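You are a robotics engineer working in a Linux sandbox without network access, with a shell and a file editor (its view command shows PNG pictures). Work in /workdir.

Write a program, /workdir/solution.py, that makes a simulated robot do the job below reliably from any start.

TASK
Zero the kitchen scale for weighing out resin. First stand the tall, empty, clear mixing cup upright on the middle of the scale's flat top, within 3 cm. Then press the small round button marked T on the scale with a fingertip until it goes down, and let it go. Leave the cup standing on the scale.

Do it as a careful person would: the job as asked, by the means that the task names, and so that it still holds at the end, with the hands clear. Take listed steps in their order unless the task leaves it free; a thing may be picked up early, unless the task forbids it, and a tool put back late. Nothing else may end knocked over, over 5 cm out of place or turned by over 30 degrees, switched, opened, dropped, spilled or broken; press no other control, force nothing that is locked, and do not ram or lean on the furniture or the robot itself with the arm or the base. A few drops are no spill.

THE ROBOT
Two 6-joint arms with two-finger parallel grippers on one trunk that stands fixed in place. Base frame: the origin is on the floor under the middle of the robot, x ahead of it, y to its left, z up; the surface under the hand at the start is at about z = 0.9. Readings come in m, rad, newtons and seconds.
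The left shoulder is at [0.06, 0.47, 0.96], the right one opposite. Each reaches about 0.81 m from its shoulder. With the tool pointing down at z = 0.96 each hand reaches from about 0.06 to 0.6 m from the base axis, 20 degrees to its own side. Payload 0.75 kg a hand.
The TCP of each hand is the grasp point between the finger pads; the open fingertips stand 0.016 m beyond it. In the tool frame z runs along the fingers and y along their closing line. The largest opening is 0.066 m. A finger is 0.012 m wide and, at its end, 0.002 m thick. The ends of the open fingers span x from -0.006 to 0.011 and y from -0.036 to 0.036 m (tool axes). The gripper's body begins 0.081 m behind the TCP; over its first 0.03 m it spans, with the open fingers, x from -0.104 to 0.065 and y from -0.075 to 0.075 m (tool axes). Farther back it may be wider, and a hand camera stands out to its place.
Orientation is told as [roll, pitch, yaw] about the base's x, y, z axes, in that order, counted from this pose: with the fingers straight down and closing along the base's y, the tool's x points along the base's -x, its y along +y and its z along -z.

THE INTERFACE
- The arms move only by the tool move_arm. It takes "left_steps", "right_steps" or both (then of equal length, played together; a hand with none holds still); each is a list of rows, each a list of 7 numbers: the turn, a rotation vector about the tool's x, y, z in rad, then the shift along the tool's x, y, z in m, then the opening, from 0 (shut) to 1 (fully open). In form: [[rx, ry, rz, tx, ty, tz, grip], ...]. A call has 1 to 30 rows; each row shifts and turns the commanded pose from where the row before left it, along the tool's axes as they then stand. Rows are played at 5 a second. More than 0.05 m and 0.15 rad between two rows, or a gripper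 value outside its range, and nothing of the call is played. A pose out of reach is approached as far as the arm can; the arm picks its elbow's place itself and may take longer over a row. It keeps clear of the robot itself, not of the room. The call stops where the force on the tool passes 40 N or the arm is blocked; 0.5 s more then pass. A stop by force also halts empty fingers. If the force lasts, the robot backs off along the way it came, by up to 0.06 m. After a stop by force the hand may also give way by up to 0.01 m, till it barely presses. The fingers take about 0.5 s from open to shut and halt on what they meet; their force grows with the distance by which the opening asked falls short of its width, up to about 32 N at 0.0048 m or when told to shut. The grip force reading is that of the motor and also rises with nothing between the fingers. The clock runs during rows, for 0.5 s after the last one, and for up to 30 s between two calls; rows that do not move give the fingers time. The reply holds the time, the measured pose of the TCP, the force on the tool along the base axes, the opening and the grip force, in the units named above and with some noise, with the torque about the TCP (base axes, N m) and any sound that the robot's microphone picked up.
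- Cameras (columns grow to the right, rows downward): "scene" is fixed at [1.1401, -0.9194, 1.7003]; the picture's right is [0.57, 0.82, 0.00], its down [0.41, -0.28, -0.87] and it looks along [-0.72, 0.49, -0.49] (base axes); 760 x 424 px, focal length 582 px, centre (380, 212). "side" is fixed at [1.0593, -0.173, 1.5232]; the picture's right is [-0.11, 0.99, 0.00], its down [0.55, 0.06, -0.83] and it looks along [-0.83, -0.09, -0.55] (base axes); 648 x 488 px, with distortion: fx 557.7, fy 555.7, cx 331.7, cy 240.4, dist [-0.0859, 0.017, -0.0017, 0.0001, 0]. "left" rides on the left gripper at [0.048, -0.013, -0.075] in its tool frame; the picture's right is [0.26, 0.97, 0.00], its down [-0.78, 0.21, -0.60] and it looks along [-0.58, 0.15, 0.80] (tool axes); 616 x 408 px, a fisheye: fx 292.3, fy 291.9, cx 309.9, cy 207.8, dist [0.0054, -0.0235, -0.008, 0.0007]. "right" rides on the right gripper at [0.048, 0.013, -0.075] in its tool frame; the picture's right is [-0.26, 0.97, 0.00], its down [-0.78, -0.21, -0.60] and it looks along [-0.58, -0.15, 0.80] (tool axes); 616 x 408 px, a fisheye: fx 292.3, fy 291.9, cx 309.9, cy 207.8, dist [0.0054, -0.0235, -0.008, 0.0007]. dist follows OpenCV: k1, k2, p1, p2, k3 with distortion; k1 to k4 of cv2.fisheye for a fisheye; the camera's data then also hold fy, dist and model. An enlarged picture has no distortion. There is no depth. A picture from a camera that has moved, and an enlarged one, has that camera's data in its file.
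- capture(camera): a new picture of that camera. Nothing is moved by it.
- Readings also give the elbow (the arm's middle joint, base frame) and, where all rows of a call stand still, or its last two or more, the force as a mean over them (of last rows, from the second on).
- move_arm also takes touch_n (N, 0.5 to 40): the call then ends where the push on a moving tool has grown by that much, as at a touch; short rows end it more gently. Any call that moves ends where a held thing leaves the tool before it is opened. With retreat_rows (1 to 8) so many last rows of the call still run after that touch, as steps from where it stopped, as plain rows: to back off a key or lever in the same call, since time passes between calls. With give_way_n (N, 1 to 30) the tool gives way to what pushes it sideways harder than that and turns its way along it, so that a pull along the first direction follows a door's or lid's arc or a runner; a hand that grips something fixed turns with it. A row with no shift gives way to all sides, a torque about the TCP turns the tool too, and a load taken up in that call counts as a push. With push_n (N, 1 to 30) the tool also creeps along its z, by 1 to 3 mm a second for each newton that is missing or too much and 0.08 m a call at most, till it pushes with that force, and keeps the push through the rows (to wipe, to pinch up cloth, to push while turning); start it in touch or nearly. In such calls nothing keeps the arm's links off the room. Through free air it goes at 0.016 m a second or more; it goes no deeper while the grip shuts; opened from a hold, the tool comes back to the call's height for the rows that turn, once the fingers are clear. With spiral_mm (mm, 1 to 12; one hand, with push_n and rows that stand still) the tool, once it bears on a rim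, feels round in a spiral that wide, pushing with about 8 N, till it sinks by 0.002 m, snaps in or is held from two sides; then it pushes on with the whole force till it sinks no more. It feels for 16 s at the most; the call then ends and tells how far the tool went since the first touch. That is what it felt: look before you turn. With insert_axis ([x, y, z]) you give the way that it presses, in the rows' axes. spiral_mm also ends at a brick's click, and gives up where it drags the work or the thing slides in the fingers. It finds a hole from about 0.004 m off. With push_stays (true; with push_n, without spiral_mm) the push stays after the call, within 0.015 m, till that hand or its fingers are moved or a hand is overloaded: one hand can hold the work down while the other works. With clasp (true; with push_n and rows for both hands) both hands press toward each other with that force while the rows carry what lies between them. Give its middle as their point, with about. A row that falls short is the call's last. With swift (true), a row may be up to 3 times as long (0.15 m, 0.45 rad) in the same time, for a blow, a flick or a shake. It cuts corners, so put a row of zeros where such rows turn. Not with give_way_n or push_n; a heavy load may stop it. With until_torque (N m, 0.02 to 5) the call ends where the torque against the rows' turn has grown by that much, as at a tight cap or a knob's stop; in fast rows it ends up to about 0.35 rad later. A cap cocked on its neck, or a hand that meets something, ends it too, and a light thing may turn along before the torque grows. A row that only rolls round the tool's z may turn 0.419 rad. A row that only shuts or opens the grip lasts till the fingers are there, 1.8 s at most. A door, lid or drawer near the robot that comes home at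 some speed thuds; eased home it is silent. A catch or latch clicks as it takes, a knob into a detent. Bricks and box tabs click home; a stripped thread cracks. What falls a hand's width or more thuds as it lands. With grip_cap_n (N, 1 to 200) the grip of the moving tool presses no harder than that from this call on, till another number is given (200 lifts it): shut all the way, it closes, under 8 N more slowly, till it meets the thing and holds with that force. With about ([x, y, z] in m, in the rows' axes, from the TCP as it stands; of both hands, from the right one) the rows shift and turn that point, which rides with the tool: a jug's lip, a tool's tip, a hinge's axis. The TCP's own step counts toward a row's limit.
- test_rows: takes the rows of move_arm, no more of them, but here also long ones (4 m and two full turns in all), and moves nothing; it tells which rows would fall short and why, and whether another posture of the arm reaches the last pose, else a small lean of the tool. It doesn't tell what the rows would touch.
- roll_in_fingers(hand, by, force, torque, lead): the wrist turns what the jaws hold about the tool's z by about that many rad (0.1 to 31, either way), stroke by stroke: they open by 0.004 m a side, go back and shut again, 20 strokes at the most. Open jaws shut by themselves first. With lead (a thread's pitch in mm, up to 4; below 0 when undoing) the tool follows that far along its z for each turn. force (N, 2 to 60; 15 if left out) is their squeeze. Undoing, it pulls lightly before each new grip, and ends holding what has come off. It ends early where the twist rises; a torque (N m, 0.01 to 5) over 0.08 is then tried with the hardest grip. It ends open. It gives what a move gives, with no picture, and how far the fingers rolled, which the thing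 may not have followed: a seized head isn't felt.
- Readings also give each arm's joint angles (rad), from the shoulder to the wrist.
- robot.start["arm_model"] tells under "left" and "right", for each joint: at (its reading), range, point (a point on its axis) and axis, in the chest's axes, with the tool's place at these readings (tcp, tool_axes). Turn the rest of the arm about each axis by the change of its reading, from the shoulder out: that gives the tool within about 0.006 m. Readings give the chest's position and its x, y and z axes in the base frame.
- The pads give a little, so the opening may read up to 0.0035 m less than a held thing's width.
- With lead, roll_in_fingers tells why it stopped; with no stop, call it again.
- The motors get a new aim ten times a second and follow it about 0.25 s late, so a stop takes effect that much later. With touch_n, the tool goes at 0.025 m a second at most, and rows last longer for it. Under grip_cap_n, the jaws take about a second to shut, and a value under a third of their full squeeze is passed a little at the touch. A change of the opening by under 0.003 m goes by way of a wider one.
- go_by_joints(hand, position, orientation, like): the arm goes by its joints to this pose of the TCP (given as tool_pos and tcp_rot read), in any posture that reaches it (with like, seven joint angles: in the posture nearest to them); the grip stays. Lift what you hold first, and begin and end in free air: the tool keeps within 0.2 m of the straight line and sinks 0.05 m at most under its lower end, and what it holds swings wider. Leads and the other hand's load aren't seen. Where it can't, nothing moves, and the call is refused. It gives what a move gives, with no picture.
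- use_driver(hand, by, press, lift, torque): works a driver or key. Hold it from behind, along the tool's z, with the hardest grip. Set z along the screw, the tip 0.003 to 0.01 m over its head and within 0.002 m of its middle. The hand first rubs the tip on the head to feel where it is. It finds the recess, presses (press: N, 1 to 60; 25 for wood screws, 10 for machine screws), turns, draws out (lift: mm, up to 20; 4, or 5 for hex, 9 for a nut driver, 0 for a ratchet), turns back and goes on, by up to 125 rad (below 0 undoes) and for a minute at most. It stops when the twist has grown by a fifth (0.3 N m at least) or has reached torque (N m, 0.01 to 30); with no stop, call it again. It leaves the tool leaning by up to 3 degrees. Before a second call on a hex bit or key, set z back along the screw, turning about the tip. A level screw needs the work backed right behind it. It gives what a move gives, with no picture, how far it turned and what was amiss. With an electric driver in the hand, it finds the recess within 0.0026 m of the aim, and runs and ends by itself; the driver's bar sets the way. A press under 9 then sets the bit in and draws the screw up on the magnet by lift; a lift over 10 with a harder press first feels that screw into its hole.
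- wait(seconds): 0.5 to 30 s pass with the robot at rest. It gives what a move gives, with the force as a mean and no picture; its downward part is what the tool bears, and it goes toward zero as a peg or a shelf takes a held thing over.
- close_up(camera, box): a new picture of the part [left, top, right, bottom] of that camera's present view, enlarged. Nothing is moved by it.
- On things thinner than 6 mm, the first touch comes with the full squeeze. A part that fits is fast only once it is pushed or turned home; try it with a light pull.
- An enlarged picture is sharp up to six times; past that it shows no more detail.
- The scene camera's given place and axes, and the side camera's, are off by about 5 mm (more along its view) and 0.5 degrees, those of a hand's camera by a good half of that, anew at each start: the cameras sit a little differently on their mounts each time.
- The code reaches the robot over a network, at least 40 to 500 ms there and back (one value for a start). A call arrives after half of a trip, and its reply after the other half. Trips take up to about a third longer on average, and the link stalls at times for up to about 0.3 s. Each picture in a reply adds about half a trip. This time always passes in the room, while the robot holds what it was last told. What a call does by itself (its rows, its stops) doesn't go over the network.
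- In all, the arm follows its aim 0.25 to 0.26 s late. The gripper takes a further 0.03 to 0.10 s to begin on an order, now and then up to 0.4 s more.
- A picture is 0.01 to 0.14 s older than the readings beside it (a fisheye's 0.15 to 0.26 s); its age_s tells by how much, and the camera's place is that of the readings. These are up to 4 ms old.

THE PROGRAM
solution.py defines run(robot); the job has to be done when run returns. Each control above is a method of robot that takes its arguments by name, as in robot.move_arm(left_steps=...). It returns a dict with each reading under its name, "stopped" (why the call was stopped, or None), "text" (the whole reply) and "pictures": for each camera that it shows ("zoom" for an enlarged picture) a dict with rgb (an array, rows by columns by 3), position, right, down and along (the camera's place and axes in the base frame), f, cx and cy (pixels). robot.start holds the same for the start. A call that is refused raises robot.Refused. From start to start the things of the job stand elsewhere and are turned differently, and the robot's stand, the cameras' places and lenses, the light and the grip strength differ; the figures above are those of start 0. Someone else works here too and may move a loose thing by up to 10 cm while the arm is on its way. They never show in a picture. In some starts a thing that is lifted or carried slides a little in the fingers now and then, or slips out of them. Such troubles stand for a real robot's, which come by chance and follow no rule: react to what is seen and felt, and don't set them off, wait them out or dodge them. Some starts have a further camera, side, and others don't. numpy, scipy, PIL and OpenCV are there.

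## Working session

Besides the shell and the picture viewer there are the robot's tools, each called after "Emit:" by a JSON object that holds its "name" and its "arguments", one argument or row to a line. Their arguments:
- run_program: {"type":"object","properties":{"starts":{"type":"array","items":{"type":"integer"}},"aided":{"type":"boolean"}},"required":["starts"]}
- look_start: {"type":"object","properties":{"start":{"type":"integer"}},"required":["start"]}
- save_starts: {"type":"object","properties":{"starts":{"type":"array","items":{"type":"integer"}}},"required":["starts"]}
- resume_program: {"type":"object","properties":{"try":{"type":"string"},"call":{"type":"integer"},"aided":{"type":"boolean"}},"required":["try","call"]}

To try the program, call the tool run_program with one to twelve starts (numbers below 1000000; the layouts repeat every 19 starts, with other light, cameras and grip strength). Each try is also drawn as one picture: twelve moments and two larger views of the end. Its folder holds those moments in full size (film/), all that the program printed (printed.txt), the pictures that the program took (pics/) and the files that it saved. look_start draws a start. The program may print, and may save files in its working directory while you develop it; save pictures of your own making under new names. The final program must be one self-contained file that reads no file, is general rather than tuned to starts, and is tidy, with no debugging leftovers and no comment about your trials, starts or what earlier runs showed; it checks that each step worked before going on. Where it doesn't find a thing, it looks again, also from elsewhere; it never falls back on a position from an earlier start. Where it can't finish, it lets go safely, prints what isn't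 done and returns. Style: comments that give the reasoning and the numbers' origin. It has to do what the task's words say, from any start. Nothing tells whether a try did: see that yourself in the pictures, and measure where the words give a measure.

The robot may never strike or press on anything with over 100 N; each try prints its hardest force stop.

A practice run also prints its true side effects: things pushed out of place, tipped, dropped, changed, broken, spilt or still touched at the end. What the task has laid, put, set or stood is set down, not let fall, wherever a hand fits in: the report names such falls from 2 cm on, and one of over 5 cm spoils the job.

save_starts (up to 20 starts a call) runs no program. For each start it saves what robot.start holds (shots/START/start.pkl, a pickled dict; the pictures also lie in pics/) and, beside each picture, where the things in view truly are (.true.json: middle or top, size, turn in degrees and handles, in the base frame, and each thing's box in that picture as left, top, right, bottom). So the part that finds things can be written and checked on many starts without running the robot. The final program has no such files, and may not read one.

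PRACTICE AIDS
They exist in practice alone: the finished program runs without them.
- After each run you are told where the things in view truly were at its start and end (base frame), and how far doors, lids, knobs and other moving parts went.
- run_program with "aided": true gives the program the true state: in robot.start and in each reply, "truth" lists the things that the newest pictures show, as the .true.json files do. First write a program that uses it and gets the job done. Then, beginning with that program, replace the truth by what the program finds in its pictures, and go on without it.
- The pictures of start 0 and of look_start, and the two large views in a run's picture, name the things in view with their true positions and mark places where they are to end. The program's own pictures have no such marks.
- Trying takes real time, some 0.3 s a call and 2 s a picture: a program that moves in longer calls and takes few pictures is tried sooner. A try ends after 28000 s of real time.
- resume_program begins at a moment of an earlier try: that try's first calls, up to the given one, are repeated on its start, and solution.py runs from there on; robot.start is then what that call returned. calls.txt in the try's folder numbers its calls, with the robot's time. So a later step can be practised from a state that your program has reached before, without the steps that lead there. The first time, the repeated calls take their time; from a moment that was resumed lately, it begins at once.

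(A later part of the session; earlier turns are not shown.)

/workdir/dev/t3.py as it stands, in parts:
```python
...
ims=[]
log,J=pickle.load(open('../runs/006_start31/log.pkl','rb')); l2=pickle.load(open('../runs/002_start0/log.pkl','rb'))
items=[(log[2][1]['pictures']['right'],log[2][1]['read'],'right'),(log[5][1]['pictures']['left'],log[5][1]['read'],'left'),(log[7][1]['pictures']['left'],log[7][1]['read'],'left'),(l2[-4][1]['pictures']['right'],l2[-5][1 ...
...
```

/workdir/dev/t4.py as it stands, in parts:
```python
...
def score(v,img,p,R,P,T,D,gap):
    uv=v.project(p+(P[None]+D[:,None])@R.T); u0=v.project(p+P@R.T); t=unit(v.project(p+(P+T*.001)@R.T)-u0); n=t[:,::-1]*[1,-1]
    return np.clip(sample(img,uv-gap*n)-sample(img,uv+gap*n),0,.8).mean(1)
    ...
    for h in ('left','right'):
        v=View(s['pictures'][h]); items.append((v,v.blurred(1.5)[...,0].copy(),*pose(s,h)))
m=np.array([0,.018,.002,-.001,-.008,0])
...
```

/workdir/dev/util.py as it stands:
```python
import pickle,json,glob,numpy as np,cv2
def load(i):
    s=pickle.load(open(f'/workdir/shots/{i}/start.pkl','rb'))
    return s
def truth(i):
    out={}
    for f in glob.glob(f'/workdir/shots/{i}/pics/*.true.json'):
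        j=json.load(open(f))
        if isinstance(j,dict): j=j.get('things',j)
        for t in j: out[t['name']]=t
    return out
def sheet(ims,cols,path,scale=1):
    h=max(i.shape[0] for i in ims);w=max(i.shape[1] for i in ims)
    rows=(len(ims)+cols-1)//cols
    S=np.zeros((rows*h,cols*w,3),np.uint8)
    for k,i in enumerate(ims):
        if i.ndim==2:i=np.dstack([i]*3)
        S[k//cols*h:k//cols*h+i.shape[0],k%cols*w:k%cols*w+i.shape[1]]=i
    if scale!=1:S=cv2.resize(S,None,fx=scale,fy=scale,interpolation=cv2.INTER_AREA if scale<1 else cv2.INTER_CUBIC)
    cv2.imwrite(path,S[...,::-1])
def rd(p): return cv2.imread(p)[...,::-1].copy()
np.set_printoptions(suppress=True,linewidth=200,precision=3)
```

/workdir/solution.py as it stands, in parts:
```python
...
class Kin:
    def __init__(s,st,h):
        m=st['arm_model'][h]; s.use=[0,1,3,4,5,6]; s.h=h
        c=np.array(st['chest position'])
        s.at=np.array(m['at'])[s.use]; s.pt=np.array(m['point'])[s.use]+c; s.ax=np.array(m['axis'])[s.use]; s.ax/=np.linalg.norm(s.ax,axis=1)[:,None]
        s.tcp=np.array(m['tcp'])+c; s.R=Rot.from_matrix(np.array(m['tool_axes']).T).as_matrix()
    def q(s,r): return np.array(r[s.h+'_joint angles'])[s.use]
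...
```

View /workdir/dev/a.png

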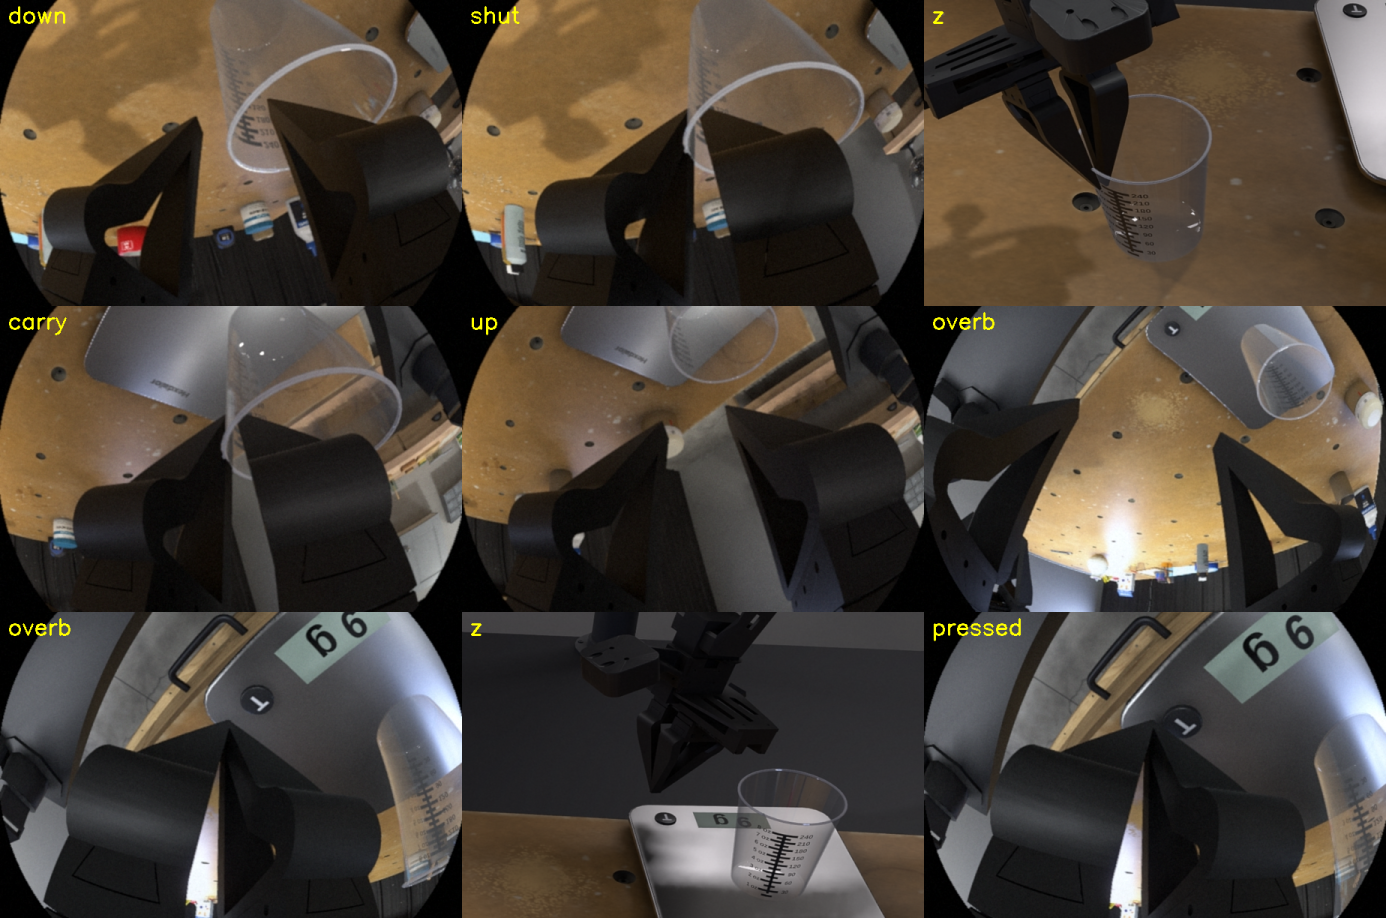

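```bash
cd /workdir/dev; cat > main.py <<'E'
"""Stand the clear mixing cup on the middle of the kitchen scale, then press its T button.

The fixed cameras find the things to a centimetre or two. The arms' readings are no better
than that, so every fine step is measured anew with the camera of the hand that does it.
Things are found by their shape: the cup by the circle of its rim, the scale by its outline,
display and button. Units are metres and radians.
"""
from dataclasses import dataclass

import cv2
import numpy as np
from scipy.ndimage import gaussian_filter, maximum_filter
from scipy.optimize import least_squares
from scipy.spatial.transform import Rotation

AHEAD, LEFT, UP = np.eye(3)
POINTING_DOWN = np.diag([-1.0, 1.0, -1.0])  # the tool's axes at zero roll, pitch and yaw

# The bench, and the part of it that the two arms can reach (middle and half sides).
BENCH_Z = 0.9
AREA_MIDDLE, AREA_HALF = np.array([0.46, 0.0, 0.0]), (0.3, 0.7)

# Measures of the cup. Its place always means the middle of its rim.
CUP_HEIGHT = 0.094
RIM_RADIUS = 0.0358
FOOT_RADIUS = 0.027

# Measures of the scale, from the middle of its top, with x away from the display.
SCALE_Z = BENCH_Z + 0.018
SCALE_HALF = np.array([0.1095, 0.0845])
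SCALE_CORNER = 0.018
DISPLAY, DISPLAY_HALF = np.array([-0.086, 0.0, 0.0]), (0.012, 0.03)
BUTTON, BUTTON_RADIUS = np.array([-0.086, -0.055, 0.003]), 0.009

# The task allows 3 cm; 1 cm of that is kept for the error of measuring it.
CENTRED = 0.02
# The cup is carried this high over the scale's top: enough for the arm's lag and a small
# slide in the fingers, yet so low that a cup that slips out falls 3.4 cm at most.
CLEARANCE = 0.016
# At this height the fingertips pass 5 cm over a cup that stands on the scale.
TRAVEL_Z = 1.08


class Setback(Exception):
    """A step did not work; the job goes on from a fresh look."""


# ---------------------------------------------------------------- geometry

def turn(rotvec):
    return Rotation.from_rotvec(rotvec).as_matrix()


def rotvec_of(rot):
    return Rotation.from_matrix(rot).as_rotvec()


def unit(v):
    return v / (np.linalg.norm(v, axis=-1, keepdims=True) + 1e-12)


def flat_distance(a, b):
    return np.linalg.norm((a - b)[..., :2], axis=-1)


def at_height(point, z):
    return np.array([point[0], point[1], z])


def heading(v):
    return np.arctan2(v[1], v[0])


def righting(axis):
    """The shortest turn that makes an axis upright, as a rotation vector."""
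    return unit(np.cross(axis, UP)) * np.arccos(np.clip(axis[2], -1, 1))


@dataclass
class Sighting:
    """A thing's pose, and how well the picture bears it out (0 to 1)."""
    pos: np.ndarray
    rot: np.ndarray
    support: float = 0.0

    def point(self, local):
        return self.pos + local @ self.rot.T

    def turned(self, rotvec, about):
        rot = turn(rotvec)
        return Sighting(about + rot @ (self.pos - about), rot @ self.rot, self.support)


# A shape is a row for each point of a thing's lines: its place, then the line's direction.

def circle(radius, count, centre=(0, 0, 0)):
    angles = np.arange(count) * 2 * np.pi / count
    outward = np.column_stack([np.cos(angles), np.sin(angles), np.zeros(count)])
    return np.hstack([centre + radius * outward, np.cross(UP, outward)])


def rectangle(half, corner, count, centre=(0, 0, 0)):
    return np.array([[*(centre + along * s * (half[i] - corner) + across * side * half[1 - i]), *along]
                     for i, (along, across) in enumerate([(AHEAD, LEFT), (LEFT, AHEAD)])
                     for side in (1, -1) for s in np.linspace(-1, 1, count)])


RIM = circle(RIM_RADIUS, 72)
PLATE = rectangle(SCALE_HALF, SCALE_CORNER, 24)
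# Seen at a slant, the button's outline lies midway between its foot and its top.
PANEL = np.vstack([rectangle(DISPLAY_HALF, 0.002, 8, DISPLAY), circle(BUTTON_RADIUS, 24, BUTTON * [1, 1, 0.5])])
WHOLE_SCALE = np.vstack([PLATE, PANEL])


# ---------------------------------------------------------------- pictures

class View:
    """A picture with its camera. Colours are kept as logarithms, so that the light cancels."""

    def __init__(self, picture):
        self.log = np.log(np.asarray(picture["rgb"], np.float32) + 15)  # 15 damps the grain of dark parts
        self.clear = np.ones(self.log.shape[:2], np.uint8)  # 0 where the hand's own fingers are
        self.pos = np.array(picture["position"], float)
        self.rot = turn(rotvec_of(np.column_stack([picture[k] for k in ("right", "down", "along")])))
        self.focal = np.array([picture["f"], picture.get("fy", picture["f"])])
        self.centre = np.array([picture["cx"], picture["cy"]]) - 0.5
        self.size = np.array(self.log.shape[1::-1])
        self.model, self.dist = picture.get("model"), picture.get("dist")

    def project(self, points):
        x, y, z = np.moveaxis((points - self.pos) @ self.rot, -1, 0)
        off_axis = np.hypot(x, y) + 1e-12
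        angle = np.arctan2(off_axis, z)
        if self.model == "fisheye":
            angle = np.minimum(angle, 1.4)
            gain = angle * np.polyval([*self.dist[::-1], 1], angle ** 2) / off_axis
        else:
            gain = np.tan(np.minimum(angle, 1.0)) / off_axis
        u, v = x * gain, y * gain
        if self.model != "fisheye" and self.dist is not None:
            k1, k2, p1, p2, k3 = self.dist
            r2 = u * u + v * v
            gain = np.polyval([k3, k2, k1, 1], r2)
            u, v = (u * gain + 2 * p1 * u * v + p2 * (r2 + 2 * u * u),
                    v * gain + 2 * p2 * u * v + p1 * (r2 + 2 * v * v))
        return np.stack([u, v], -1) * self.focal + self.centre

    def frames(self, pixels):
        inside = np.all((pixels >= 2) & (pixels <= self.size - 3), axis=-1)
        if self.model == "fisheye":  # its picture is a disc as wide as the frame
            inside &= np.linalg.norm(pixels - self.centre, axis=-1) < 0.48 * self.size[0]
        return inside

    def shows(self, pixels):
        column, row = np.moveaxis(np.clip(pixels, 0, self.size - 1).astype(int), -1, 0)
        return self.frames(pixels) & (self.clear[row, column] > 0)

    def pixels_per_m(self, points):
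        return self.focal[0] / np.linalg.norm(points - self.pos, axis=-1)

    def blurred(self, sigma):
        return cv2.GaussianBlur(self.log, (0, 0), float(sigma))

    def plan(self, middle, half, cell, rot=np.eye(3)):
        """The picture laid onto a plane: the grid's points, their colours, and which are seen."""
        x, y = np.meshgrid(*(np.arange(-h, h, cell) for h in half), indexing="ij")
        points = middle + np.dstack([x, y, 0 * x]) @ rot.T
        pixels = self.project(points)
        image = self.blurred(max(0.3, 0.4 * cell * self.pixels_per_m(middle)))
        return points, sample(image, pixels), self.shows(pixels)


def sample(image, pixels):
    return cv2.remap(image, pixels.astype(np.float32), None, cv2.INTER_LINEAR, borderMode=cv2.BORDER_REPLICATE)


def paleness(image):
    """High on the cup's rim, which is bluer than the bench and brighter than the scale."""
    return image[..., 2] - 0.5 * image[..., 0]


def greyness(image):
    """1 on steel and 0 on the wooden bench, whose red is over 1.4 times its blue."""
    return np.clip((0.35 - image[..., 0] + image[..., 2]) / 0.15, 0, 1)


def line_score(lines, faint, shape, yaw, cell):
    """How well a shape, put on each cell of a plan, runs along the plan's lines.

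    A line is a complex number at twice the angle of its normal, so that its two sides count
    alike. All lines well above the strength `faint` count the same: glints win nothing.
    """
    placed = shape.reshape(-1, 2, 3) @ turn(UP * yaw).T
    cells = np.rint(placed[:, 0, :2] / cell).astype(int)
    pad = np.abs(cells).max()
    padded = np.pad(lines / (np.abs(lines) + faint), pad).astype(np.complex64)
    rows, columns = lines.shape
    return -sum((padded[i:i + rows, j:j + columns] * np.complex64(complex(x, -y) ** 2)).real
                for (i, j), (x, y, _) in zip(cells + pad, placed[:, 1])) / len(shape)


def peaks(score, points, rot):
    i, j = np.nonzero(score == maximum_filter(score, 9))
    return [Sighting(points[i[k], j[k]], rot, score[i[k], j[k]]) for k in np.argsort(-score[i, j])[:4]]


def strongest(sightings, count, apart):
    kept = []
    for sighting in sorted(sightings, key=lambda s: -s.support):
        if len(kept) < count and all(np.linalg.norm(sighting.pos - k.pos) > apart for k in kept):
            kept.append(sighting)
    return kept


def best(sightings, least):
    return max((s for s in sightings if s.support >= least), key=lambda s: s.support, default=None)


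def rim_guesses(view, middle, half, rot=np.eye(3)):
    cell = 0.0018  # about the rim's thickness
    points, image, shown = view.plan(middle, np.add(half, RIM_RADIUS), cell, rot)
    xx, yy, xy = (gaussian_filter(paleness(image), 1.0, order=o) for o in ((2, 0), (0, 2), (1, 1)))
    ridges = (yy - xx - 2j * xy) * (xx + yy < 0) * shown
    return peaks(line_score(ridges, 0.012, RIM, 0, cell), points, rot)


def scale_guesses(view, shape, middle, half, yaws):
    cell = 0.002 if shape is PANEL else 0.004
    points, image, shown = view.plan(middle, np.add(half, np.hypot(*SCALE_HALF)), cell)
    dx, dy = (gaussian_filter(image, (0.8, 0.8, 0), order=o) for o in ((1, 0, 0), (0, 1, 0)))
    edges = ((dx + 1j * dy) ** 2).sum(-1) * shown
    # However the scale is turned, a square of 12 cm about its middle is steel.
    steel = cv2.blur(np.where(shown, greyness(image), 0.8), (round(0.12 / cell),) * 2)
    return [guess for yaw in yaws
            for guess in peaks(line_score(edges, 0.06 ** 2, shape, yaw, cell) * steel, points, turn(UP * yaw))]


def fit(view, shape, guess, reaches, shift=0.015, swing=0.1):
    """Pull a shape onto the picture's lines, seeking them within each of `reaches` in turn.

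    `shift` and `swing` tell how far the guess may be off. The support is the share of the
    shape's points that end up on a line.
    """
    sigma = max(1.0, 0.0005 * view.pixels_per_m(guess.pos))
    image = view.blurred(sigma)
    density = view.pixels_per_m(guess.point(shape[:, :3]))
    spread = np.linspace(-1, 1, 61)

    def moved(change):
        return Sighting(guess.pos + change[:3], turn(change[3:]) @ guess.rot)

    def outline(change, lead=0.0):
        return view.project(moved(change).point(shape[:, :3] + lead * shape[:, 3:]))

    def colours(aside):
        return sum(sample(image, probes + (aside * across + k * sigma * along)[:, None]) for k in (-2, 0, 2)) / 3

    def misses(change):
        return (((outline(change) - hits) * across).sum(-1) / np.maximum(0.8, span / 3))[usable]

    def cost(change):
        miss = misses(change)
        return np.r_[np.sign(miss) * np.sqrt(np.log1p(3 * miss ** 2)), change[:3] / shift, change[3:] / swing]

    change = np.zeros(6)
    for reach in reaches:
        span = np.maximum(3.0, reach * density)
        pixels = outline(change)
        along = unit(outline(change, 0.001) - pixels)
        across = along[:, ::-1] * [1, -1]
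        probes = pixels[:, None] + np.outer(span, spread)[..., None] * across[:, None]
        if shape is RIM:  # a thin pale line, which may pass in front of the fingers
            flank = np.maximum(2.5, 0.0018 * density)[:, None]
            response = paleness(colours(0)) - np.maximum(paleness(colours(flank)), paleness(colours(-flank)))
            response *= view.frames(probes)
        else:
            response = np.linalg.norm(colours(sigma) - colours(-sigma), axis=-1) / 3 * view.shows(probes)
        hits = probes[np.arange(len(shape)), np.argmax(response * (1 - 0.4 * spread ** 2), axis=1)]
        usable = response.max(axis=1) > 0.025  # above the cameras' grain
        change = least_squares(cost, change, x_scale=[0.002] * 3 + [0.02] * 3, max_nfev=15).x
    found = moved(change)
    found.support = np.sum(np.abs(misses(change)) < 1.1) / len(shape)
    return found


def rim_by_hand(view, near, within):
    """The standing cup in a hand's picture. A camera that leans by 6 degrees sees it 2 cm too high or low."""
    guesses = [guess for rise in np.linspace(-0.021, 0.021, 15)
               for guess in rim_guesses(view, near + UP * rise, (within, within))]
    return best([fit(view, RIM, guess, (0.005, 0.003, 0.0015)) for guess in strongest(guesses, 5, 0.008)], 0.55)


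def scale_by_hand(view, near, within, yaws, least):
    """The scale in a hand's picture: its panel, which nothing else resembles, and from there its outline."""
    guesses = [guess for rise in (-0.012, 0, 0.012)
               for guess in scale_guesses(view, PANEL, near + UP * rise, (within, within), yaws)]
    panel = best([fit(view, PANEL, guess, (0.003, 0.002), swing=0.05) for guess in strongest(guesses, 4, 0.01)], 0.65)
    if panel is None:
        return None
    on_plate = np.arange(len(WHOLE_SCALE)) < len(PLATE)
    return best([fit(view, WHOLE_SCALE, panel, (np.where(on_plate, reach, 0.002), 0.003, 0.002))
                 for reach in (0.005, 0.012)], least)


def reads_zero(view, scale):
    return True


# ---------------------------------------------------------------- arms

# Each joint comes to rest off its command by a sag, in proportion to the level lever from the
# joint to the tool, and by a play against the way it last turned. Together they are up to 2 cm
# at the tool. Both were measured from commanded and read joint angles, and are commanded away.
SAG_PER_M = np.array([0, 0.037, 0.016, 0, 0.02, 0])
PLAY = np.array([0.0025, 0.015, 0.0095, 0.0025, 0.004, 0.002])
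JOINTS = [0, 1, 3, 4, 5, 6]  # the third of the seven readings belongs to no joint

# A finger in the tool's axes, with y counted from its pad: the corners of its outline near
# the tip as the hand's camera sees it, and a hull round all that it hides, with 3 mm to spare.
FINGER_OUTLINE = np.array([[0.0135, 0.0215, -0.02], [0.011, 0, 0.016], [-0.001, 0, 0.016], [-0.007, 0, -0.02]])
FINGER_HULL = np.array([[0.014, -0.003, 0.018], [-0.002, -0.003, 0.018], [-0.02, -0.003, -0.08],
                        [-0.02, 0.06, -0.08], [0.029, 0.04, -0.05], [0.028, 0.02, -0.035]])


class Arm:
    """One arm with its hand and camera. Poses are the true ones, as far as they are known."""

    def __init__(self, robot, name):
        self.robot, self.name = robot, name
        model, chest = robot.start["arm_model"][name], np.array(robot.start["chest position"])
        self.zero, self.limits, self.axes = (np.array(model[k])[JOINTS] for k in ("at", "range", "axis"))
        self.pivots = np.array(model["point"])[JOINTS] + chest
        self.tool = np.array(model["tcp"]) + chest, turn(rotvec_of(np.array(model["tool_axes"]).T))
        self.shoulder = self.pivots[1]
        self.skew = np.eye(3)  # the true tool's axes in those of the tool as read
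        self.grip = 1.0
        self.command = None  # the commanded pose, once it is known
        self.parked = False
        self.read(robot.start)
        self.calibrate_camera(View(robot.start["pictures"][name]))

    def read(self, reply):
        self.pos = np.array(reply[f"{self.name}_tool_pos"])
        self.read_rot = Rotation.from_euler("xyz", reply[f"{self.name}_tcp_rot"]).as_matrix() @ POINTING_DOWN
        self.joints = np.array(reply[f"{self.name}_joint angles"])[JOINTS]
        self.width = reply[f"{self.name}_width"]

    @property
    def rot(self):
        return self.read_rot @ self.skew

    def forward(self, joints):
        """The tool's place and axes at these joint angles, and the Jacobian."""
        rot, shift, axes, pivots = np.eye(3), np.zeros(3), [], []
        for axis, pivot, step in zip(self.axes, self.pivots, turn(self.axes * (joints - self.zero)[:, None])):
            axes.append(rot @ axis)
            pivots.append(rot @ pivot + shift)
            rot = rot @ step
            shift = pivots[-1] - rot @ pivot
        pos = rot @ self.tool[0] + shift
        return pos, rot @ self.tool[1], np.hstack([np.cross(axes, pos - np.array(pivots)), axes]).T

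    def inverse(self, pos, read_rot, joints):
        """The joint angles for a pose, from a posture nearby; None if it is out of reach."""
        low, high = self.limits.T.copy()
        low[2] = 0.3  # an elbow straighter than this swings widely for a millimetre of reach
        for _ in range(40):
            at, axes, jacobian = self.forward(joints)
            error = np.r_[pos - at, rotvec_of(read_rot @ axes.T)]
            if np.abs(error).max() < 2e-5:
                return joints
            step = np.linalg.solve(jacobian.T @ jacobian + 1e-5 * np.eye(6), jacobian.T @ error)
            joints = np.clip(joints + step * min(1, 0.3 / np.abs(step).max()), low, high)
        return None

    def reaches(self, pos, rot, spare=0.0):
        farther = pos + spare * unit(pos - self.shoulder)
        return self.inverse(farther, rot @ self.skew.T, self.joints) is not None

    def facing(self, point, lean):
        """Tool axes that lean outward from straight down, in the arm's plane through a point."""
        return turn(UP * heading(point - self.shoulder)) @ turn(-LEFT * lean) @ POINTING_DOWN

    def anchor(self):
        """Rows only step the commanded pose, so command one pose outright. Needs free air."""
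        _, _, jacobian = self.forward(self.joints)
        self.command = self.forward(self.joints + SAG_PER_M * jacobian[2])[:2]
        angles = Rotation.from_matrix(self.command[1] @ POINTING_DOWN).as_euler("xyz")
        try:
            self.read(self.robot.go_by_joints(hand=self.name, position=self.command[0].tolist(),
                                              orientation=angles.tolist(), like=np.insert(self.joints, 2, 0).tolist()))
        except self.robot.Refused:
            pass  # the estimate above is then off by the joints' play at most

    def play(self, rows, **options):
        reply = self.robot.move_arm(**{f"{self.name}_steps": [[*map(float, row), self.grip] for row in rows]}, **options)
        self.read(reply)
        return reply

    def move(self, pos, rot=None, step=0.03):
        """Take the tool straight to a pose, `step` in each row, and let it come to rest."""
        swing = rotvec_of((self.rot if rot is None else rot) @ self.rot.T)
        count = int(np.clip(np.ceil(max(np.linalg.norm(pos - self.pos) / step, np.linalg.norm(swing) / 0.09)), 1, 28))
        joints = self.joints
        at, axes, jacobian = self.forward(joints)
        lead = np.r_[self.command[0] - at, rotvec_of(self.command[1] @ axes.T)]
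        lead = np.linalg.lstsq(jacobian, lead, rcond=None)[0] - SAG_PER_M * jacobian[2]
        taken_up = np.clip(lead, -PLAY, PLAY)
        beyond = lead - taken_up
        commands = [self.command]
        for share in np.arange(1, count + 1) / count:
            wanted = self.inverse(self.pos + share * (pos - self.pos), turn(share * swing) @ self.read_rot, joints)
            if wanted is None:
                raise Setback(f"a pose is out of the {self.name} arm's reach")
            # The play is crossed within 6 mrad of a reversal; less is the readings' noise.
            taken_up = np.clip(taken_up + PLAY * (wanted - joints) / 0.003, -PLAY, PLAY)
            joints = wanted
            sag = SAG_PER_M * self.forward(joints)[2][2]
            commands.append(self.forward(joints + sag + taken_up + beyond)[:2])
        rows = [[*rotvec_of(r0.T @ r1), *(r0.T @ (p1 - p0))] for (p0, r0), (p1, r1) in zip(commands, commands[1:])]
        reply = self.play(rows + [[0] * 6] * 2)
        self.command, self.parked = commands[-1], False
        if reply["stopped"]:
            self.command = min(commands, key=lambda c: np.linalg.norm(c[0] - self.pos))
            raise Setback(f"the {self.name} arm {reply['stopped']}")
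        return reply

    def set_grip(self, grip):
        self.grip = grip
        self.play([[0] * 6] * 3)

    def rise(self):
        """Draw the hand up to travelling height, and back as far as its reach needs."""
        if self.pos[2] < TRAVEL_Z - 0.01:
            back = -0.06 * at_height(self.rot[:, 2], 0)
            self.move(at_height(self.pos + back, TRAVEL_Z), step=0.015)

    def park(self):
        """Wait in front of the arm's own shoulder, clear of the work and of the other arm."""
        if not self.parked:
            self.rise()
            spot = at_height(self.shoulder + 0.22 * AHEAD, TRAVEL_Z + 0.05)
            self.grip = 1.0
            self.move(spot, self.facing(spot, 0))
            self.parked = True

    def calibrate_camera(self, view):
        """The camera sits some 3 mm off on its mount: find where the dark fingers really appear."""
        ends = FINGER_OUTLINE + LEFT * self.width / 2
        edges = [(a, b) for corners in (ends, (ends * [1, -1, 1])[::-1]) for a, b in zip(corners, corners[1:])]
        points, leads = (np.array([a + (share + lead) * (b - a) for a, b in edges for share in np.linspace(0.15, 0.85, 6)])
                         for lead in (0, 0.01))
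        view.pos, view.rot = self.rot.T @ (view.pos - self.pos), self.rot.T @ view.rot
        inward = unit(view.project(leads) - view.project(points))[:, ::-1] * [1, -1]
        red = view.blurred(1.5)[..., 0].copy()
        offset = np.zeros(3)
        for reach, gap in ((0.012, 5), (0.003, 2), (0.001, 1)):
            trials = offset + reach * (np.indices((11, 11, 11)).reshape(3, -1).T / 5 - 1)
            pixels = view.project(points + trials[:, None])
            contrast = np.clip(sample(red, pixels - gap * inward) - sample(red, pixels + gap * inward), 0, 0.8)
            offset = trials[contrast.mean(axis=1).argmax()]
        self.mount, self.mount_error = (view.pos, view.rot), -offset

    def view(self, picture=None):
        """A picture of the hand's camera, placed as the fingers are."""
        view = View(picture or self.robot.capture(camera=self.name)["pictures"][self.name])
        # The arm creeps on after a move; the picture's camera data tell where it is now.
        self.read_rot = view.rot @ self.mount[1].T
        self.pos = view.pos - self.read_rot @ self.mount[0]
        view.pos, view.rot = self.pos + self.rot @ (self.mount[0] + self.mount_error), self.rot @ self.mount[1]
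        for side in (1, -1):
            corners = (FINGER_HULL + LEFT * self.width / 2) * [1, side, 1]
            edges = np.linspace(corners, np.roll(corners, 1, axis=0), 8).reshape(-1, 3)
            cv2.fillConvexPoly(view.clear, cv2.convexHull(view.project(self.pos + edges @ self.rot.T).astype(np.int32)), 0)
        return view

    def level_by(self, seen):
        """Learn the hand's true lean from a thing that stands level; give that thing's pose anew."""
        correction = righting(seen.rot[:, 2])
        self.skew = self.read_rot.T @ turn(correction) @ self.rot
        return seen.turned(correction, self.pos)

    def look_at(self, point, distance, back=0.0, aside=0.0):
        """Picture a point from above. Drawn `back` a little, the hand sees it between the fingertips."""
        for lean in np.radians(range(5, 60, 5)):
            rot = self.facing(point, lean)
            pos = point + rot @ [back, aside, -distance]
            pos[2] = max(pos[2], TRAVEL_Z)
            if self.reaches(pos, rot, 0.015):
                self.rise()
                self.grip = 1.0
                self.move(pos, rot)
                return self.view()
        raise Setback(f"the {self.name} hand cannot get near enough to look")


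# ---------------------------------------------------------------- the job

# The rim is wider than the jaws open, so one finger goes inside the cup and one outside.
# The more the fingers lean, the longer the arc of wall between their flat pads and the more
# readily the cup turns in them: beyond this lean the cup is passed to the other hand instead.
FIRM_LEAN = np.radians(36)
PINCH_DEPTH = 0.018  # of the fingertips' middle under the rim
PINCH_OPENING = 0.5  # 16 mm on each side of the wall
PINCH_ROLL = 0.0
FINGERTIP = np.array([0.005, 0.0, 0.016])  # the middle of the shut fingers' end, in the tool's axes


class Job:
    def __init__(self, robot):
        self.robot = robot
        self.arms = [Arm(robot, name) for name in ("left", "right")]
        self.fixed_cameras = [name for name in ("side", "scene") if name in robot.start["pictures"]]
        self.scale = None
        self.cup = None
        self.placed = self.pressed = False

    def nearest_arm(self, point):
        return min(self.arms, key=lambda arm: flat_distance(arm.shoulder, point))

    def use(self, arm):
        """Only one arm is over the work at a time."""
        for other in self.arms:
            if other is not arm:
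                other.park()
        return arm

    def close_up(self, camera, view, point, radius):
        middle, reach = view.project(point), radius * view.pixels_per_m(point)
        box = np.clip([middle - reach, middle + reach], 0, view.size - 1).astype(int).ravel().tolist()
        return self.robot.close_up(camera=camera, box=box)["pictures"]["zoom"]

    def fixed_views(self):
        return [View(self.robot.capture(camera=name)["pictures"][name]) for name in self.fixed_cameras]

    def sweep(self):
        """Pictures by the hands from over the bench, for what the fixed cameras miss."""
        for y in (-0.1, 0.1, -0.35, 0.35):
            for x in (0.42, 0.56):
                spot = np.array([x, y, BENCH_Z])
                arm = self.use(self.nearest_arm(spot))
                yield arm.look_at(spot, 0.27, back=0.05), spot

    def edge_distance(self, point):
        """How far a point lies outside the scale's outline; below 0 over the scale."""
        return np.max(np.abs((point - self.scale.pos) @ self.scale.rot)[..., :2] - SCALE_HALF, axis=-1)

    def standing_at(self, point):
        return at_height(point, (SCALE_Z if self.edge_distance(point) < 0 else BENCH_Z) + CUP_HEIGHT)

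    def scale_from_afar(self):
        """The scale by the fixed cameras, though not which of its ends is the front."""
        yaws = np.radians(range(-90, 90, 3))
        guesses = [(guess, view) for view in self.fixed_views()
                   for guess in strongest(scale_guesses(view, PLATE, at_height(AREA_MIDDLE, SCALE_Z), AREA_HALF, yaws), 1, 0)]
        return best([guess for guess, _ in guesses], 0.5)

    def find_scale(self):
        found = self.scale_from_afar()
        if found:
            return found
        for view, spot in self.sweep():
            found = scale_by_hand(view, at_height(spot, SCALE_Z), 0.15, np.radians(range(0, 360, 5)), 0.5)
            if found:
                return Sighting(at_height(found.pos, SCALE_Z), turn(UP * heading(found.rot[:, 0])))
        raise Setback("the scale is not to be seen")

    def find_cup(self):
        """The rim is about a pixel thick in a fixed camera, so each likely place is enlarged."""
        guesses = [(guess, name, view) for name, view in zip(self.fixed_cameras, self.fixed_views())
                   for guess in rim_guesses(view, at_height(AREA_MIDDLE, BENCH_Z + CUP_HEIGHT), AREA_HALF)]
        for guess, name, view in sorted(guesses, key=lambda g: -g[0].support)[:4]:
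            enlarged = View(self.close_up(name, view, guess.pos, 0.09))
            if fit(enlarged, RIM, guess, (0.004, 0.002, 0.0015), swing=0.02).support > 0.6:
                return guess.pos
        for view, spot in self.sweep():
            found = rim_by_hand(view, spot + UP * CUP_HEIGHT, 0.2)
            if found:
                return found.pos
        raise Setback("no standing cup is to be seen")

    def yaws_near_scale(self, flips=(0,)):
        """A hand's camera is turned by up to 8 degrees from its readings."""
        return [heading(self.scale.rot[:, 0]) + flip + off for flip in flips for off in np.radians(range(-9, 10, 3))]

    def inspect(self):
        """Look at the scale from above. Gives the arm, its picture and the scale as seen in it."""
        for back, aside in ((0.05, 0), (0.07, 0.04), (0.03, -0.04)):
            self.scale = self.scale or self.find_scale()
            arm = self.use(self.nearest_arm(self.scale.pos))
            view = arm.look_at(self.scale.point(BUTTON / 4), 0.25, back, aside)
            seen = (scale_by_hand(view, self.scale.pos, 0.04, self.yaws_near_scale(), 0.6)
                    or scale_by_hand(view, self.scale.pos, 0.13, np.radians(range(0, 360, 5)), 0.6))
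            if seen:
                level = arm.level_by(seen)
                self.scale = Sighting(at_height(level.pos, SCALE_Z), level.rot)
                return arm, view, seen
            self.scale = None
            arm.park()
        raise Setback("the scale's panel is not to be seen")

    def pinch_pose(self, arm, cup, lean):
        """The tool's pose with the cup's wall between its pads, on the side away from the other arm."""
        rot = arm.facing(cup, lean)
        side = np.sign(arm.shoulder[1])
        outward = unit(at_height(cup - arm.shoulder, 0))
        # The fingers' length under the rim is centred on where the wall runs parallel to the pads.
        tip = cup + side * rot[:, 1] * (RIM_RADIUS - 0.001) + PINCH_DEPTH * (outward * np.tan(lean) / 2 - UP)
        rot = turn(-side * outward * PINCH_ROLL) @ rot
        return tip - rot @ FINGERTIP, rot

    def least_lean(self, arm, places, spare=0.012):
        """The least lean with which the arm holds the cup at carrying height over all these places."""
        for lean in np.radians(np.arange(15, 61, 2.5)):
            if all(arm.reaches(*self.pinch_pose(arm, at_height(place, SCALE_Z + CUP_HEIGHT + CLEARANCE), lean), spare)
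                   for place in places):
                return lean
        return np.inf

    def handover_place(self, cup):
        """A bare spot of the bench beside the scale that both hands reach with little lean."""
        cell = 0.005
        plans = [view.plan(at_height(AREA_MIDDLE, BENCH_Z), AREA_HALF, cell) for view in self.fixed_views()]
        points = plans[0][0]
        bare = np.any([shown & (greyness(image) < 0.8) for _, image, shown in plans], axis=0)
        bare = cv2.blur((bare | (flat_distance(points, cup) < 0.06)).astype(np.float32), (round(0.09 / cell),) * 2) > 0.9
        # The bench's front looks like its top; it surely reaches as near as the things stand on it.
        bare &= (points[..., 0] > min(cup[0], self.scale.pos[0] - 0.04)) & (self.edge_distance(points) > 0.07)
        if not bare.any():
            raise Setback("no bare spot for passing the cup on")
        spots = points[bare]
        reach = np.maximum(*(flat_distance(spots, self.nearest_arm(p).shoulder) for p in (cup, self.scale.pos)))
        return spots[np.argmin(reach + 0.15 * flat_distance(spots, cup))]

    def plan_leg(self, cup):
        """Which arm takes the cup next, and where to."""
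        arm = min(self.arms, key=lambda a: max(flat_distance(a.shoulder, p) for p in (cup, self.scale.pos)))
        direct = self.least_lean(arm, [cup, self.scale.pos])
        if direct > FIRM_LEAN:
            spot = self.handover_place(cup)
            if flat_distance(spot, cup) > 0.04 or np.isinf(direct):
                return self.nearest_arm(cup), spot
        return arm, self.scale.pos

    def pick_up(self, arm, cup, goal):
        """Pinch the cup's wall. Gives the cup as it stood, and the fingers' lean."""
        for back, aside in ((0.01, 0), (0.04, 0.03)):
            seen = rim_by_hand(arm.look_at(cup, 0.15, back, aside), cup, 0.13)
            if seen:
                break
        else:
            raise Setback("the cup is not where it was")
        seen = arm.level_by(seen)
        # Stop with the fingertips 3 cm short of the rim, till two looks agree on where the cup is.
        for _ in range(3):
            lean = self.least_lean(arm, [seen.pos, goal])
            if np.isinf(lean):
                raise Setback("the cup is out of this hand's reach")
            pos, rot = self.pinch_pose(arm, seen.pos, lean)
            arm.grip = PINCH_OPENING
            arm.move(pos - rot[:, 2] * (PINCH_DEPTH + 0.03) / np.cos(lean), rot, 0.02)
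            before, seen = seen, rim_by_hand(arm.view(), seen.pos, 0.03)
            if seen is None:
                raise Setback("the cup is no longer under the hand")
            seen = arm.level_by(seen)
            if flat_distance(before.pos, seen.pos) < 0.012:
                break
        else:
            raise Setback("the cup does not stay in place")
        arm.move(*self.pinch_pose(arm, seen.pos, lean), 0.012)
        before, seen = seen, self.cup_in_fingers(arm, arm.view(), seen)
        if seen is None or np.linalg.norm(seen.pos - before.pos) > 0.015:
            raise Setback("the cup's wall is not between the fingers")
        pos, rot = self.pinch_pose(arm, seen.pos, lean)
        if np.linalg.norm(pos - arm.pos) > 0.003:
            arm.move(pos, rot, 0.003)
        arm.set_grip(0.0)
        return seen, lean

    def cup_in_fingers(self, arm, view, expected):
        """The rim from close by, where the fingers hide a third of it; it may have swung about the pinch."""
        found = fit(view, RIM, expected, (0.006, 0.003, 0.0015), swing=0.3)
        if found.support > 0.55:
            return found
        guesses = [expected.turned([x, y, 0], arm.pos) for x in np.linspace(-0.4, 0.4, 7) for y in np.linspace(-0.4, 0.4, 7)]
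        guesses = [g for guess in guesses for g in rim_guesses(view, guess.pos, (0.02, 0.02), guess.rot)]
        return best([found] + [fit(view, RIM, g, (0.005, 0.003, 0.0015), swing=0.3) for g in strongest(guesses, 6, 0.002)], 0.42)

    def carry(self, arm, cup, lean, goal):
        """Lift the pinched cup, take it over the goal and set it down, upright all the way."""
        # The cup's height as this arm saw it holds the arm's own error, which is kept for the way.
        height_error = cup.pos[2] - self.standing_at(cup.pos)[2]
        carrying_z = SCALE_Z + CUP_HEIGHT + CLEARANCE + height_error

        def check():
            nonlocal cup
            view = arm.view()
            cup = self.cup_in_fingers(arm, view, cup) or cup
            if arm.width < 0.0008:
                raise Setback("the cup is not in the fingers")
            return view

        def bring(place, step):
            nonlocal cup
            held = Sighting(arm.rot.T @ (cup.pos - arm.pos), arm.rot.T @ cup.rot)
            swivel = turn(UP * (heading(place - arm.shoulder) - heading(cup.pos - arm.shoulder)))
            for share in (1, 0.5, 0):
                rot = swivel @ turn(share * righting(cup.rot[:, 2])) @ arm.rot
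                if arm.reaches(place - rot @ held.pos, rot):
                    break
            arm.move(place - rot @ held.pos, rot, step)
            cup = Sighting(arm.pos + arm.rot @ held.pos, arm.rot @ held.rot)
            return check()

        check()
        bring(at_height(cup.pos, carrying_z), 0.01)
        view = bring(at_height(goal, carrying_z), 0.02)
        if self.edge_distance(goal) < 0:
            guesses = scale_guesses(view, PLATE, at_height(goal, SCALE_Z + height_error), (0.03, 0.03), self.yaws_near_scale())
            seen = best([fit(view, PLATE, g, (0.008, 0.004, 0.002), [0.02, 0.02, 0.003], [0.02, 0.02, 0.1])
                         for g in strongest(guesses, 3, 0.01)], 0.2)
            if seen and flat_distance(seen.pos, goal) < 0.04:
                goal = seen.pos
        place = self.standing_at(goal) + UP * height_error
        bring(place + UP * 0.008, 0.005)
        bring(place - UP * 0.003, 0.003)
        arm.set_grip(PINCH_OPENING)
        arm.move(arm.pos - arm.rot[:, 2] * 0.05, step=0.01)
        return place

    def move_cup(self):
        cup = self.standing_at(self.find_cup() if self.cup is None else self.cup)
        self.cup = None
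        arm, goal = self.plan_leg(cup)
        seen, lean = self.pick_up(self.use(arm), cup, goal)
        self.cup = self.carry(arm, seen, lean, goal)

    def press_button(self, arm):
        """Come down on the button with the shut fingers, by 2 mm at a time, till it clicks."""
        scale = self.scale
        button = scale.point(BUTTON)
        # Upright, the gripper's body would pass only 5 mm over the cup; leaning away makes that 25.
        away = turn(np.cross(UP, unit(at_height(button - scale.pos, 0))) * np.radians(15))
        rots = (away @ arm.facing(button, lean) for lean in np.radians(range(5, 50, 5)))
        rot = next((r for r in rots if arm.reaches(button + UP * 0.07, r, 0.01)), None)
        if rot is None:
            raise Setback("the button is out of reach")
        arm.grip = 0.0
        for gap, step in ((0.13, 0.03), (0.05, 0.02), (0.02, 0.01)):
            arm.move(button + UP * gap - rot @ FINGERTIP, rot, step)
            if gap < 0.1:
                seen = scale_by_hand(arm.view(), scale.pos, 0.02, self.yaws_near_scale(), 0.3)
                if seen is None:
                    raise Setback("the button is no longer under the hand")
                scale = arm.level_by(seen)
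                button = scale.point(BUTTON)
        for gap in np.arange(0.004, -0.015, -0.002):
            reply = arm.move(button + UP * gap - rot @ FINGERTIP, rot, 0.004)
            if "click" in reply["text"]:
                self.pressed = True
                break
        arm.move(button + UP * 0.04 - rot @ FINGERTIP, rot, 0.01)

    def advance(self):
        """Look at the scale and do what is due next. True once the job is seen to be done."""
        arm, view, scale = self.inspect()
        cup = rim_by_hand(view, scale.point(UP * CUP_HEIGHT), 0.09)
        off_middle = np.inf if cup is None else np.linalg.norm(((cup.pos - scale.pos) @ scale.rot)[:2])
        self.placed = off_middle < CENTRED
        if not self.placed:
            self.pressed = False
            if cup is not None:
                self.cup = self.scale.point((cup.pos - scale.pos) @ scale.rot)
            self.move_cup()
        elif self.pressed and reads_zero(arm.view(self.close_up(arm.name, view, scale.point(DISPLAY), 0.08)), self.scale):
            print(f"Done: the cup stands {off_middle * 1000:.0f} mm from the scale's middle, and the display reads 0 g.")
            return True
        else:
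            self.press_button(arm)
        return False

    def run(self):
        for arm in self.arms:
            arm.anchor()
        for _ in range(8):
            try:
                if self.advance():
                    break
            except Setback as setback:
                print(f"Looking again: {setback}.")
                for arm in self.arms:
                    arm.set_grip(PINCH_OPENING)
                    arm.park()
        for arm in self.arms:
            arm.park()


def run(robot):
    Job(robot).run()
E
cat > wrap.py <<'E'


# ---- dev wrapper
import pickle as _pk, traceback as _tb, sys as _sys
_run=run; _fit=fit; _move=Arm.move; _LOG=[]; _OUT=[]; _pr=print; _FITS=[]
np.set_printoptions(precision=1,suppress=True,linewidth=200)
def _p(*a): _OUT.append(' '.join(' '.join(map(str,a)).split()))
def print(*a): _pr(*a); _p('>>>',*a)
def fit(view,shape,guess,*a,**k):
    s=_fit(view,shape,guess,*a,**k)
    n=[k for k,v in globals().items() if v is shape][0]
    _FITS.append((len(_LOG)-1,n,s.support,view.project(s.point(shape[:,:3]))))
    _p('  fit',len(_LOG)-1,n,round(s.support,2),'g',round(float(guess.support),2),s.pos*1000,np.degrees(-righting(s.rot[:,2]))[:2],round(np.degrees(heading(s.rot[:,0])),1)); return s
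def _mv(self,pos,rot=None,*a,**k):
    try: return _move(self,pos,rot,*a,**k)
    finally: _OUT[-1]+=' '+' '.join(f'| {_sys._getframe(1).f_code.co_name} err {(self.pos-pos)*1000} lean {np.degrees(np.arccos(-self.rot[2,2])):.0f} skew {np.degrees(rotvec_of(self.skew))}'.split())
Arm.move=_mv
class _Proxy:
    def __init__(s,r): s._r=r; s.start=r.start; s.Refused=r.Refused; _LOG.append(('start',{},r.start))
    def __getattr__(s,n):
        def f(**k):
            r=getattr(s._r,n)(**k); _LOG.append((n,k,r))
            if n=='move_arm':
                h='left' if 'left_steps' in k else 'right'; c={t['name']:t for t in r.get('truth',[])}.get('mixing cup')
                _p(len(_LOG)-1,r['time_s'],h[0],np.array(r[h+'_tool_pos'])*1000,'Fz',r[h+'_force'][2],'w',r[h+'_width'],r[h+'_grip_force'],r['stopped'] or '',r.get('heard',''),*(('cup',c['centre'],c['tilt']) if c else ()))
            return r
        return f
def run(robot):
    try: _run(_Proxy(robot))
    except Exception: print(_tb.format_exc())
    _pk.dump((_LOG,_FITS),open('log.pkl','wb')); open('dbg.txt','w').write('\n'.join(_OUT)+'\n')
E
cat > mk.sh <<'E'
cat /workdir/dev/main.py /workdir/dev/wrap.py $1 > /workdir/solution.py
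E
cat > show.py <<'E'
# show.py RUNDIR [call ...] : compact log (best fit per picture/shape); with calls (or 'all') draws the fits into a.png
from util import *; import sys,re
d=glob.glob('/workdir/runs/'+sys.argv[1])[0]
if len(sys.argv)==2:
    best={};out=[]
    for l in open(d+'/dbg.txt'):
        w=l.split()
        if w and w[0]=='fit':
            k=(w[1],w[2])
            if k not in best: best[k]=(len(out),-1); out.append('')
            if float(w[3])>best[k][1]: best[k]=(best[k][0],float(w[3])); out[best[k][0]]='  '+l
        else: out.append(l)
    print(''.join(out))
else:
    L,F=pickle.load(open(d+'/log.pkl','rb')); ims=[]
    for i,(n,k,r) in enumerate(L):
        if i and r.get('pictures') and (sys.argv[2]=='all' or str(i) in sys.argv[2:]):
            im=list(r['pictures'].values())[0]['rgb'].copy()
            for sh in set(f[1] for f in F if f[0]==i):
                f=max((f for f in F if f[0]==i and f[1]==sh),key=lambda f:f[2])
                for q in f[3]: cv2.circle(im,(int(q[0]),int(q[1])),1,(0,255,0) if sh!='PANEL' else (255,0,0),-1)
            im=cv2.resize(im,(616,408)); cv2.putText(im,str(i),(10,30),0,1,(255,255,0),2); ims.append(im)
    sheet(ims,min(len(ims),4 if len(ims)>6 else 3),'/workdir/dev/a.png',.6 if len(ims)>6 else .8)
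E
sh mk.sh; python3 -c "
from main import *; from util import *
class R: pass
for i in range(3):
    r=R(); r.start=load(i); j=Job(r); print([a.mount_error*1000 for a in j.arms])
for i in range(19):
    r=R(); r.start=load(i); j=Job(r); T=truth(i); P=[np.array(T[k]['centre']) for k in ('mixing cup','kitchen scale')]
    print(i,[np.degrees(j.least_lean(a,P)).round(1).item() for a in j.arms],end='; ')
"
```

```text
[array([-0.8,  4. ,  2. ]), array([-1.4, -3.2, -0.4])]
[array([ 3.8, -0.8, -7.8]), array([-0.6, -0.8, -0.4])]
[array([-1.6,  3.2,  7. ]), array([ 1.8,  0.4, -0.8])]
0 [inf, 22.5]; 1 [inf, 57.5]; 2 [60.0, 55.0]; 3 [inf, 27.5]; 4 [50.0, 22.5]; 5 [40.0, 57.5]; 6 [inf, 27.5]; 7 [37.5, 32.5]; 8 [35.0, 50.0]; 9 [52.5, 42.5]; 10 [52.5, 42.5]; 11 [50.0, inf]; 12 [inf, 57.5]; 13 [27.5, 45.0]; 14 [40.0, 32.5]; 15 [inf, 50.0]; 16 [inf, 57.5]; 17 [30.0, 47.5]; 18 [42.5, 35.0]; 
```

Emit:
{"name": "run_program", "arguments": {
  "starts": [0],
  "aided": true
}}

```text
start 0: the program ran to its end; ended at 104 s after 54 calls; force stops 0; side effects: none; picture: runs/009_start0/film.png
truly, at the start (base frame, m): mixing cup middle [0.529, -0.157, 0.947], turned 123.0 degrees; kitchen scale pan top [0.38, 0.061, 0.918], turned -86.0 degrees; kitchen scale tare button middle [0.28, -0.001, 0.919], slid to -0.0 (shut 0.0, open 0.002); kitchen scale middle [0.362, 0.06, 0.909], turned -86.0 degrees; dial middle [0.542, 0.19, 0.948], turned to 0.0 degrees (shut 0.0, open 355.0); kitchen timer middle [0.542, 0.19, 0.917], turned -75.0 degrees
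truly, at the end (base frame, m): mixing cup middle [0.364, 0.062, 0.965], turned 150.0 degrees; kitchen scale pan top [0.38, 0.061, 0.918], turned -86.0 degrees; kitchen scale tare button middle [0.28, -0.001, 0.919], slid to -0.0 (shut 0.0, open 0.002); kitchen scale middle [0.362, 0.06, 0.909], turned -86.0 degrees; cups drawer middle [0.464, -0.066, 0.746], slid to 0.0 (shut 0.0, open 0.33); dial middle [0.542, 0.19, 0.948], turned to 0.0 degrees (shut 0.0, open 355.0); kitchen timer middle [0.542, 0.19, 0.917], turned -75.0 degrees; tape drawer middle [0.463, -0.461, 0.746], slid to 0.0 (shut 0.0, open 0.33)
truly, parts that move: kitchen scale tare button slides from 0 (shut) to 2 (open) mm: -0 at the start, -0 to -0 on the way, -0 at the end; dial turns from 0 (shut) to 355 (open) degrees: 0 at the start, 0 to 0 on the way, 0 at the end; tape drawer slides from 0 (shut) to 330 (open) mm: 0 at the start, 0 to 0 on the way, 0 at the end; cups drawer slides from 0 (shut) to 330 (open) mm: 0 at the start, 0 to 0 on the way, 0 at the end
Looking again: the cup is no longer under the hand.
Looking again: the button is no longer under the hand.
Traceback (most recent call last):
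  File "solution.py", line 787, in run
    if self.advance():
       ~~~~~~~~~~~~^^
  File "solution.py", line 779, in advance
    self.press_button(arm)
    ~~~~~~~~~~~~~~~~~^^^^^
  File "solution.py", line 754, in press_button
    raise Setback("the button is no longer under the hand")
<run_path>.Setback: the button is no longer under the hand

During handling of the above exception, another exception occurred:

Traceback (most recent call last):
  File "solution.py", line 828, in run
    try: _run(_Proxy(robot))
         ~~~~^^^^^^^^^^^^^^^
  File "solution.py", line 799, in run
    Job(robot).run()
    ~~~~~~~~~~~~~~^^
  File "solution.py", line 793, in run
    arm.park()
    ~~~~~~~~^^
  File "solution.py", line 441, in park
    self.rise()
    ~~~~~~~~~^^
  File "solution.py", line 436, in rise
    self.move(at_height(self.pos + back, TRAVEL_Z), step=0.015)
    ~~~~~~~~~^^^^^^^^^^^^^^^^^^^^^^^^^^^^^^^^^^^^^^^^^^^^^^^^^^
  File "solution.py", line 814, in _mv
    try: return _move(self,pos,rot,*a,**k)
                ~~~~~^^^^^^^^^^^^^^^^^^^^^
  File "solution.py", line 414, in move
    raise Setback(f"a pose is out of the {self.name} arm's reach")
<run_path>.Setback: a pose is out of the left arm's reach
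```

```bash
cd /workdir/dev; python3 show.py '007*'
```

```text
Traceback (most recent call last):
  File "/workdir/dev/show.py", line 3, in <module>
    d=glob.glob('/workdir/runs/'+sys.argv[1])[0]
      ~~~~~~~~~~~~~~~~~~~~~~~~~~~~~~~~~~~~~~~^^^
IndexError: list index out of range
```

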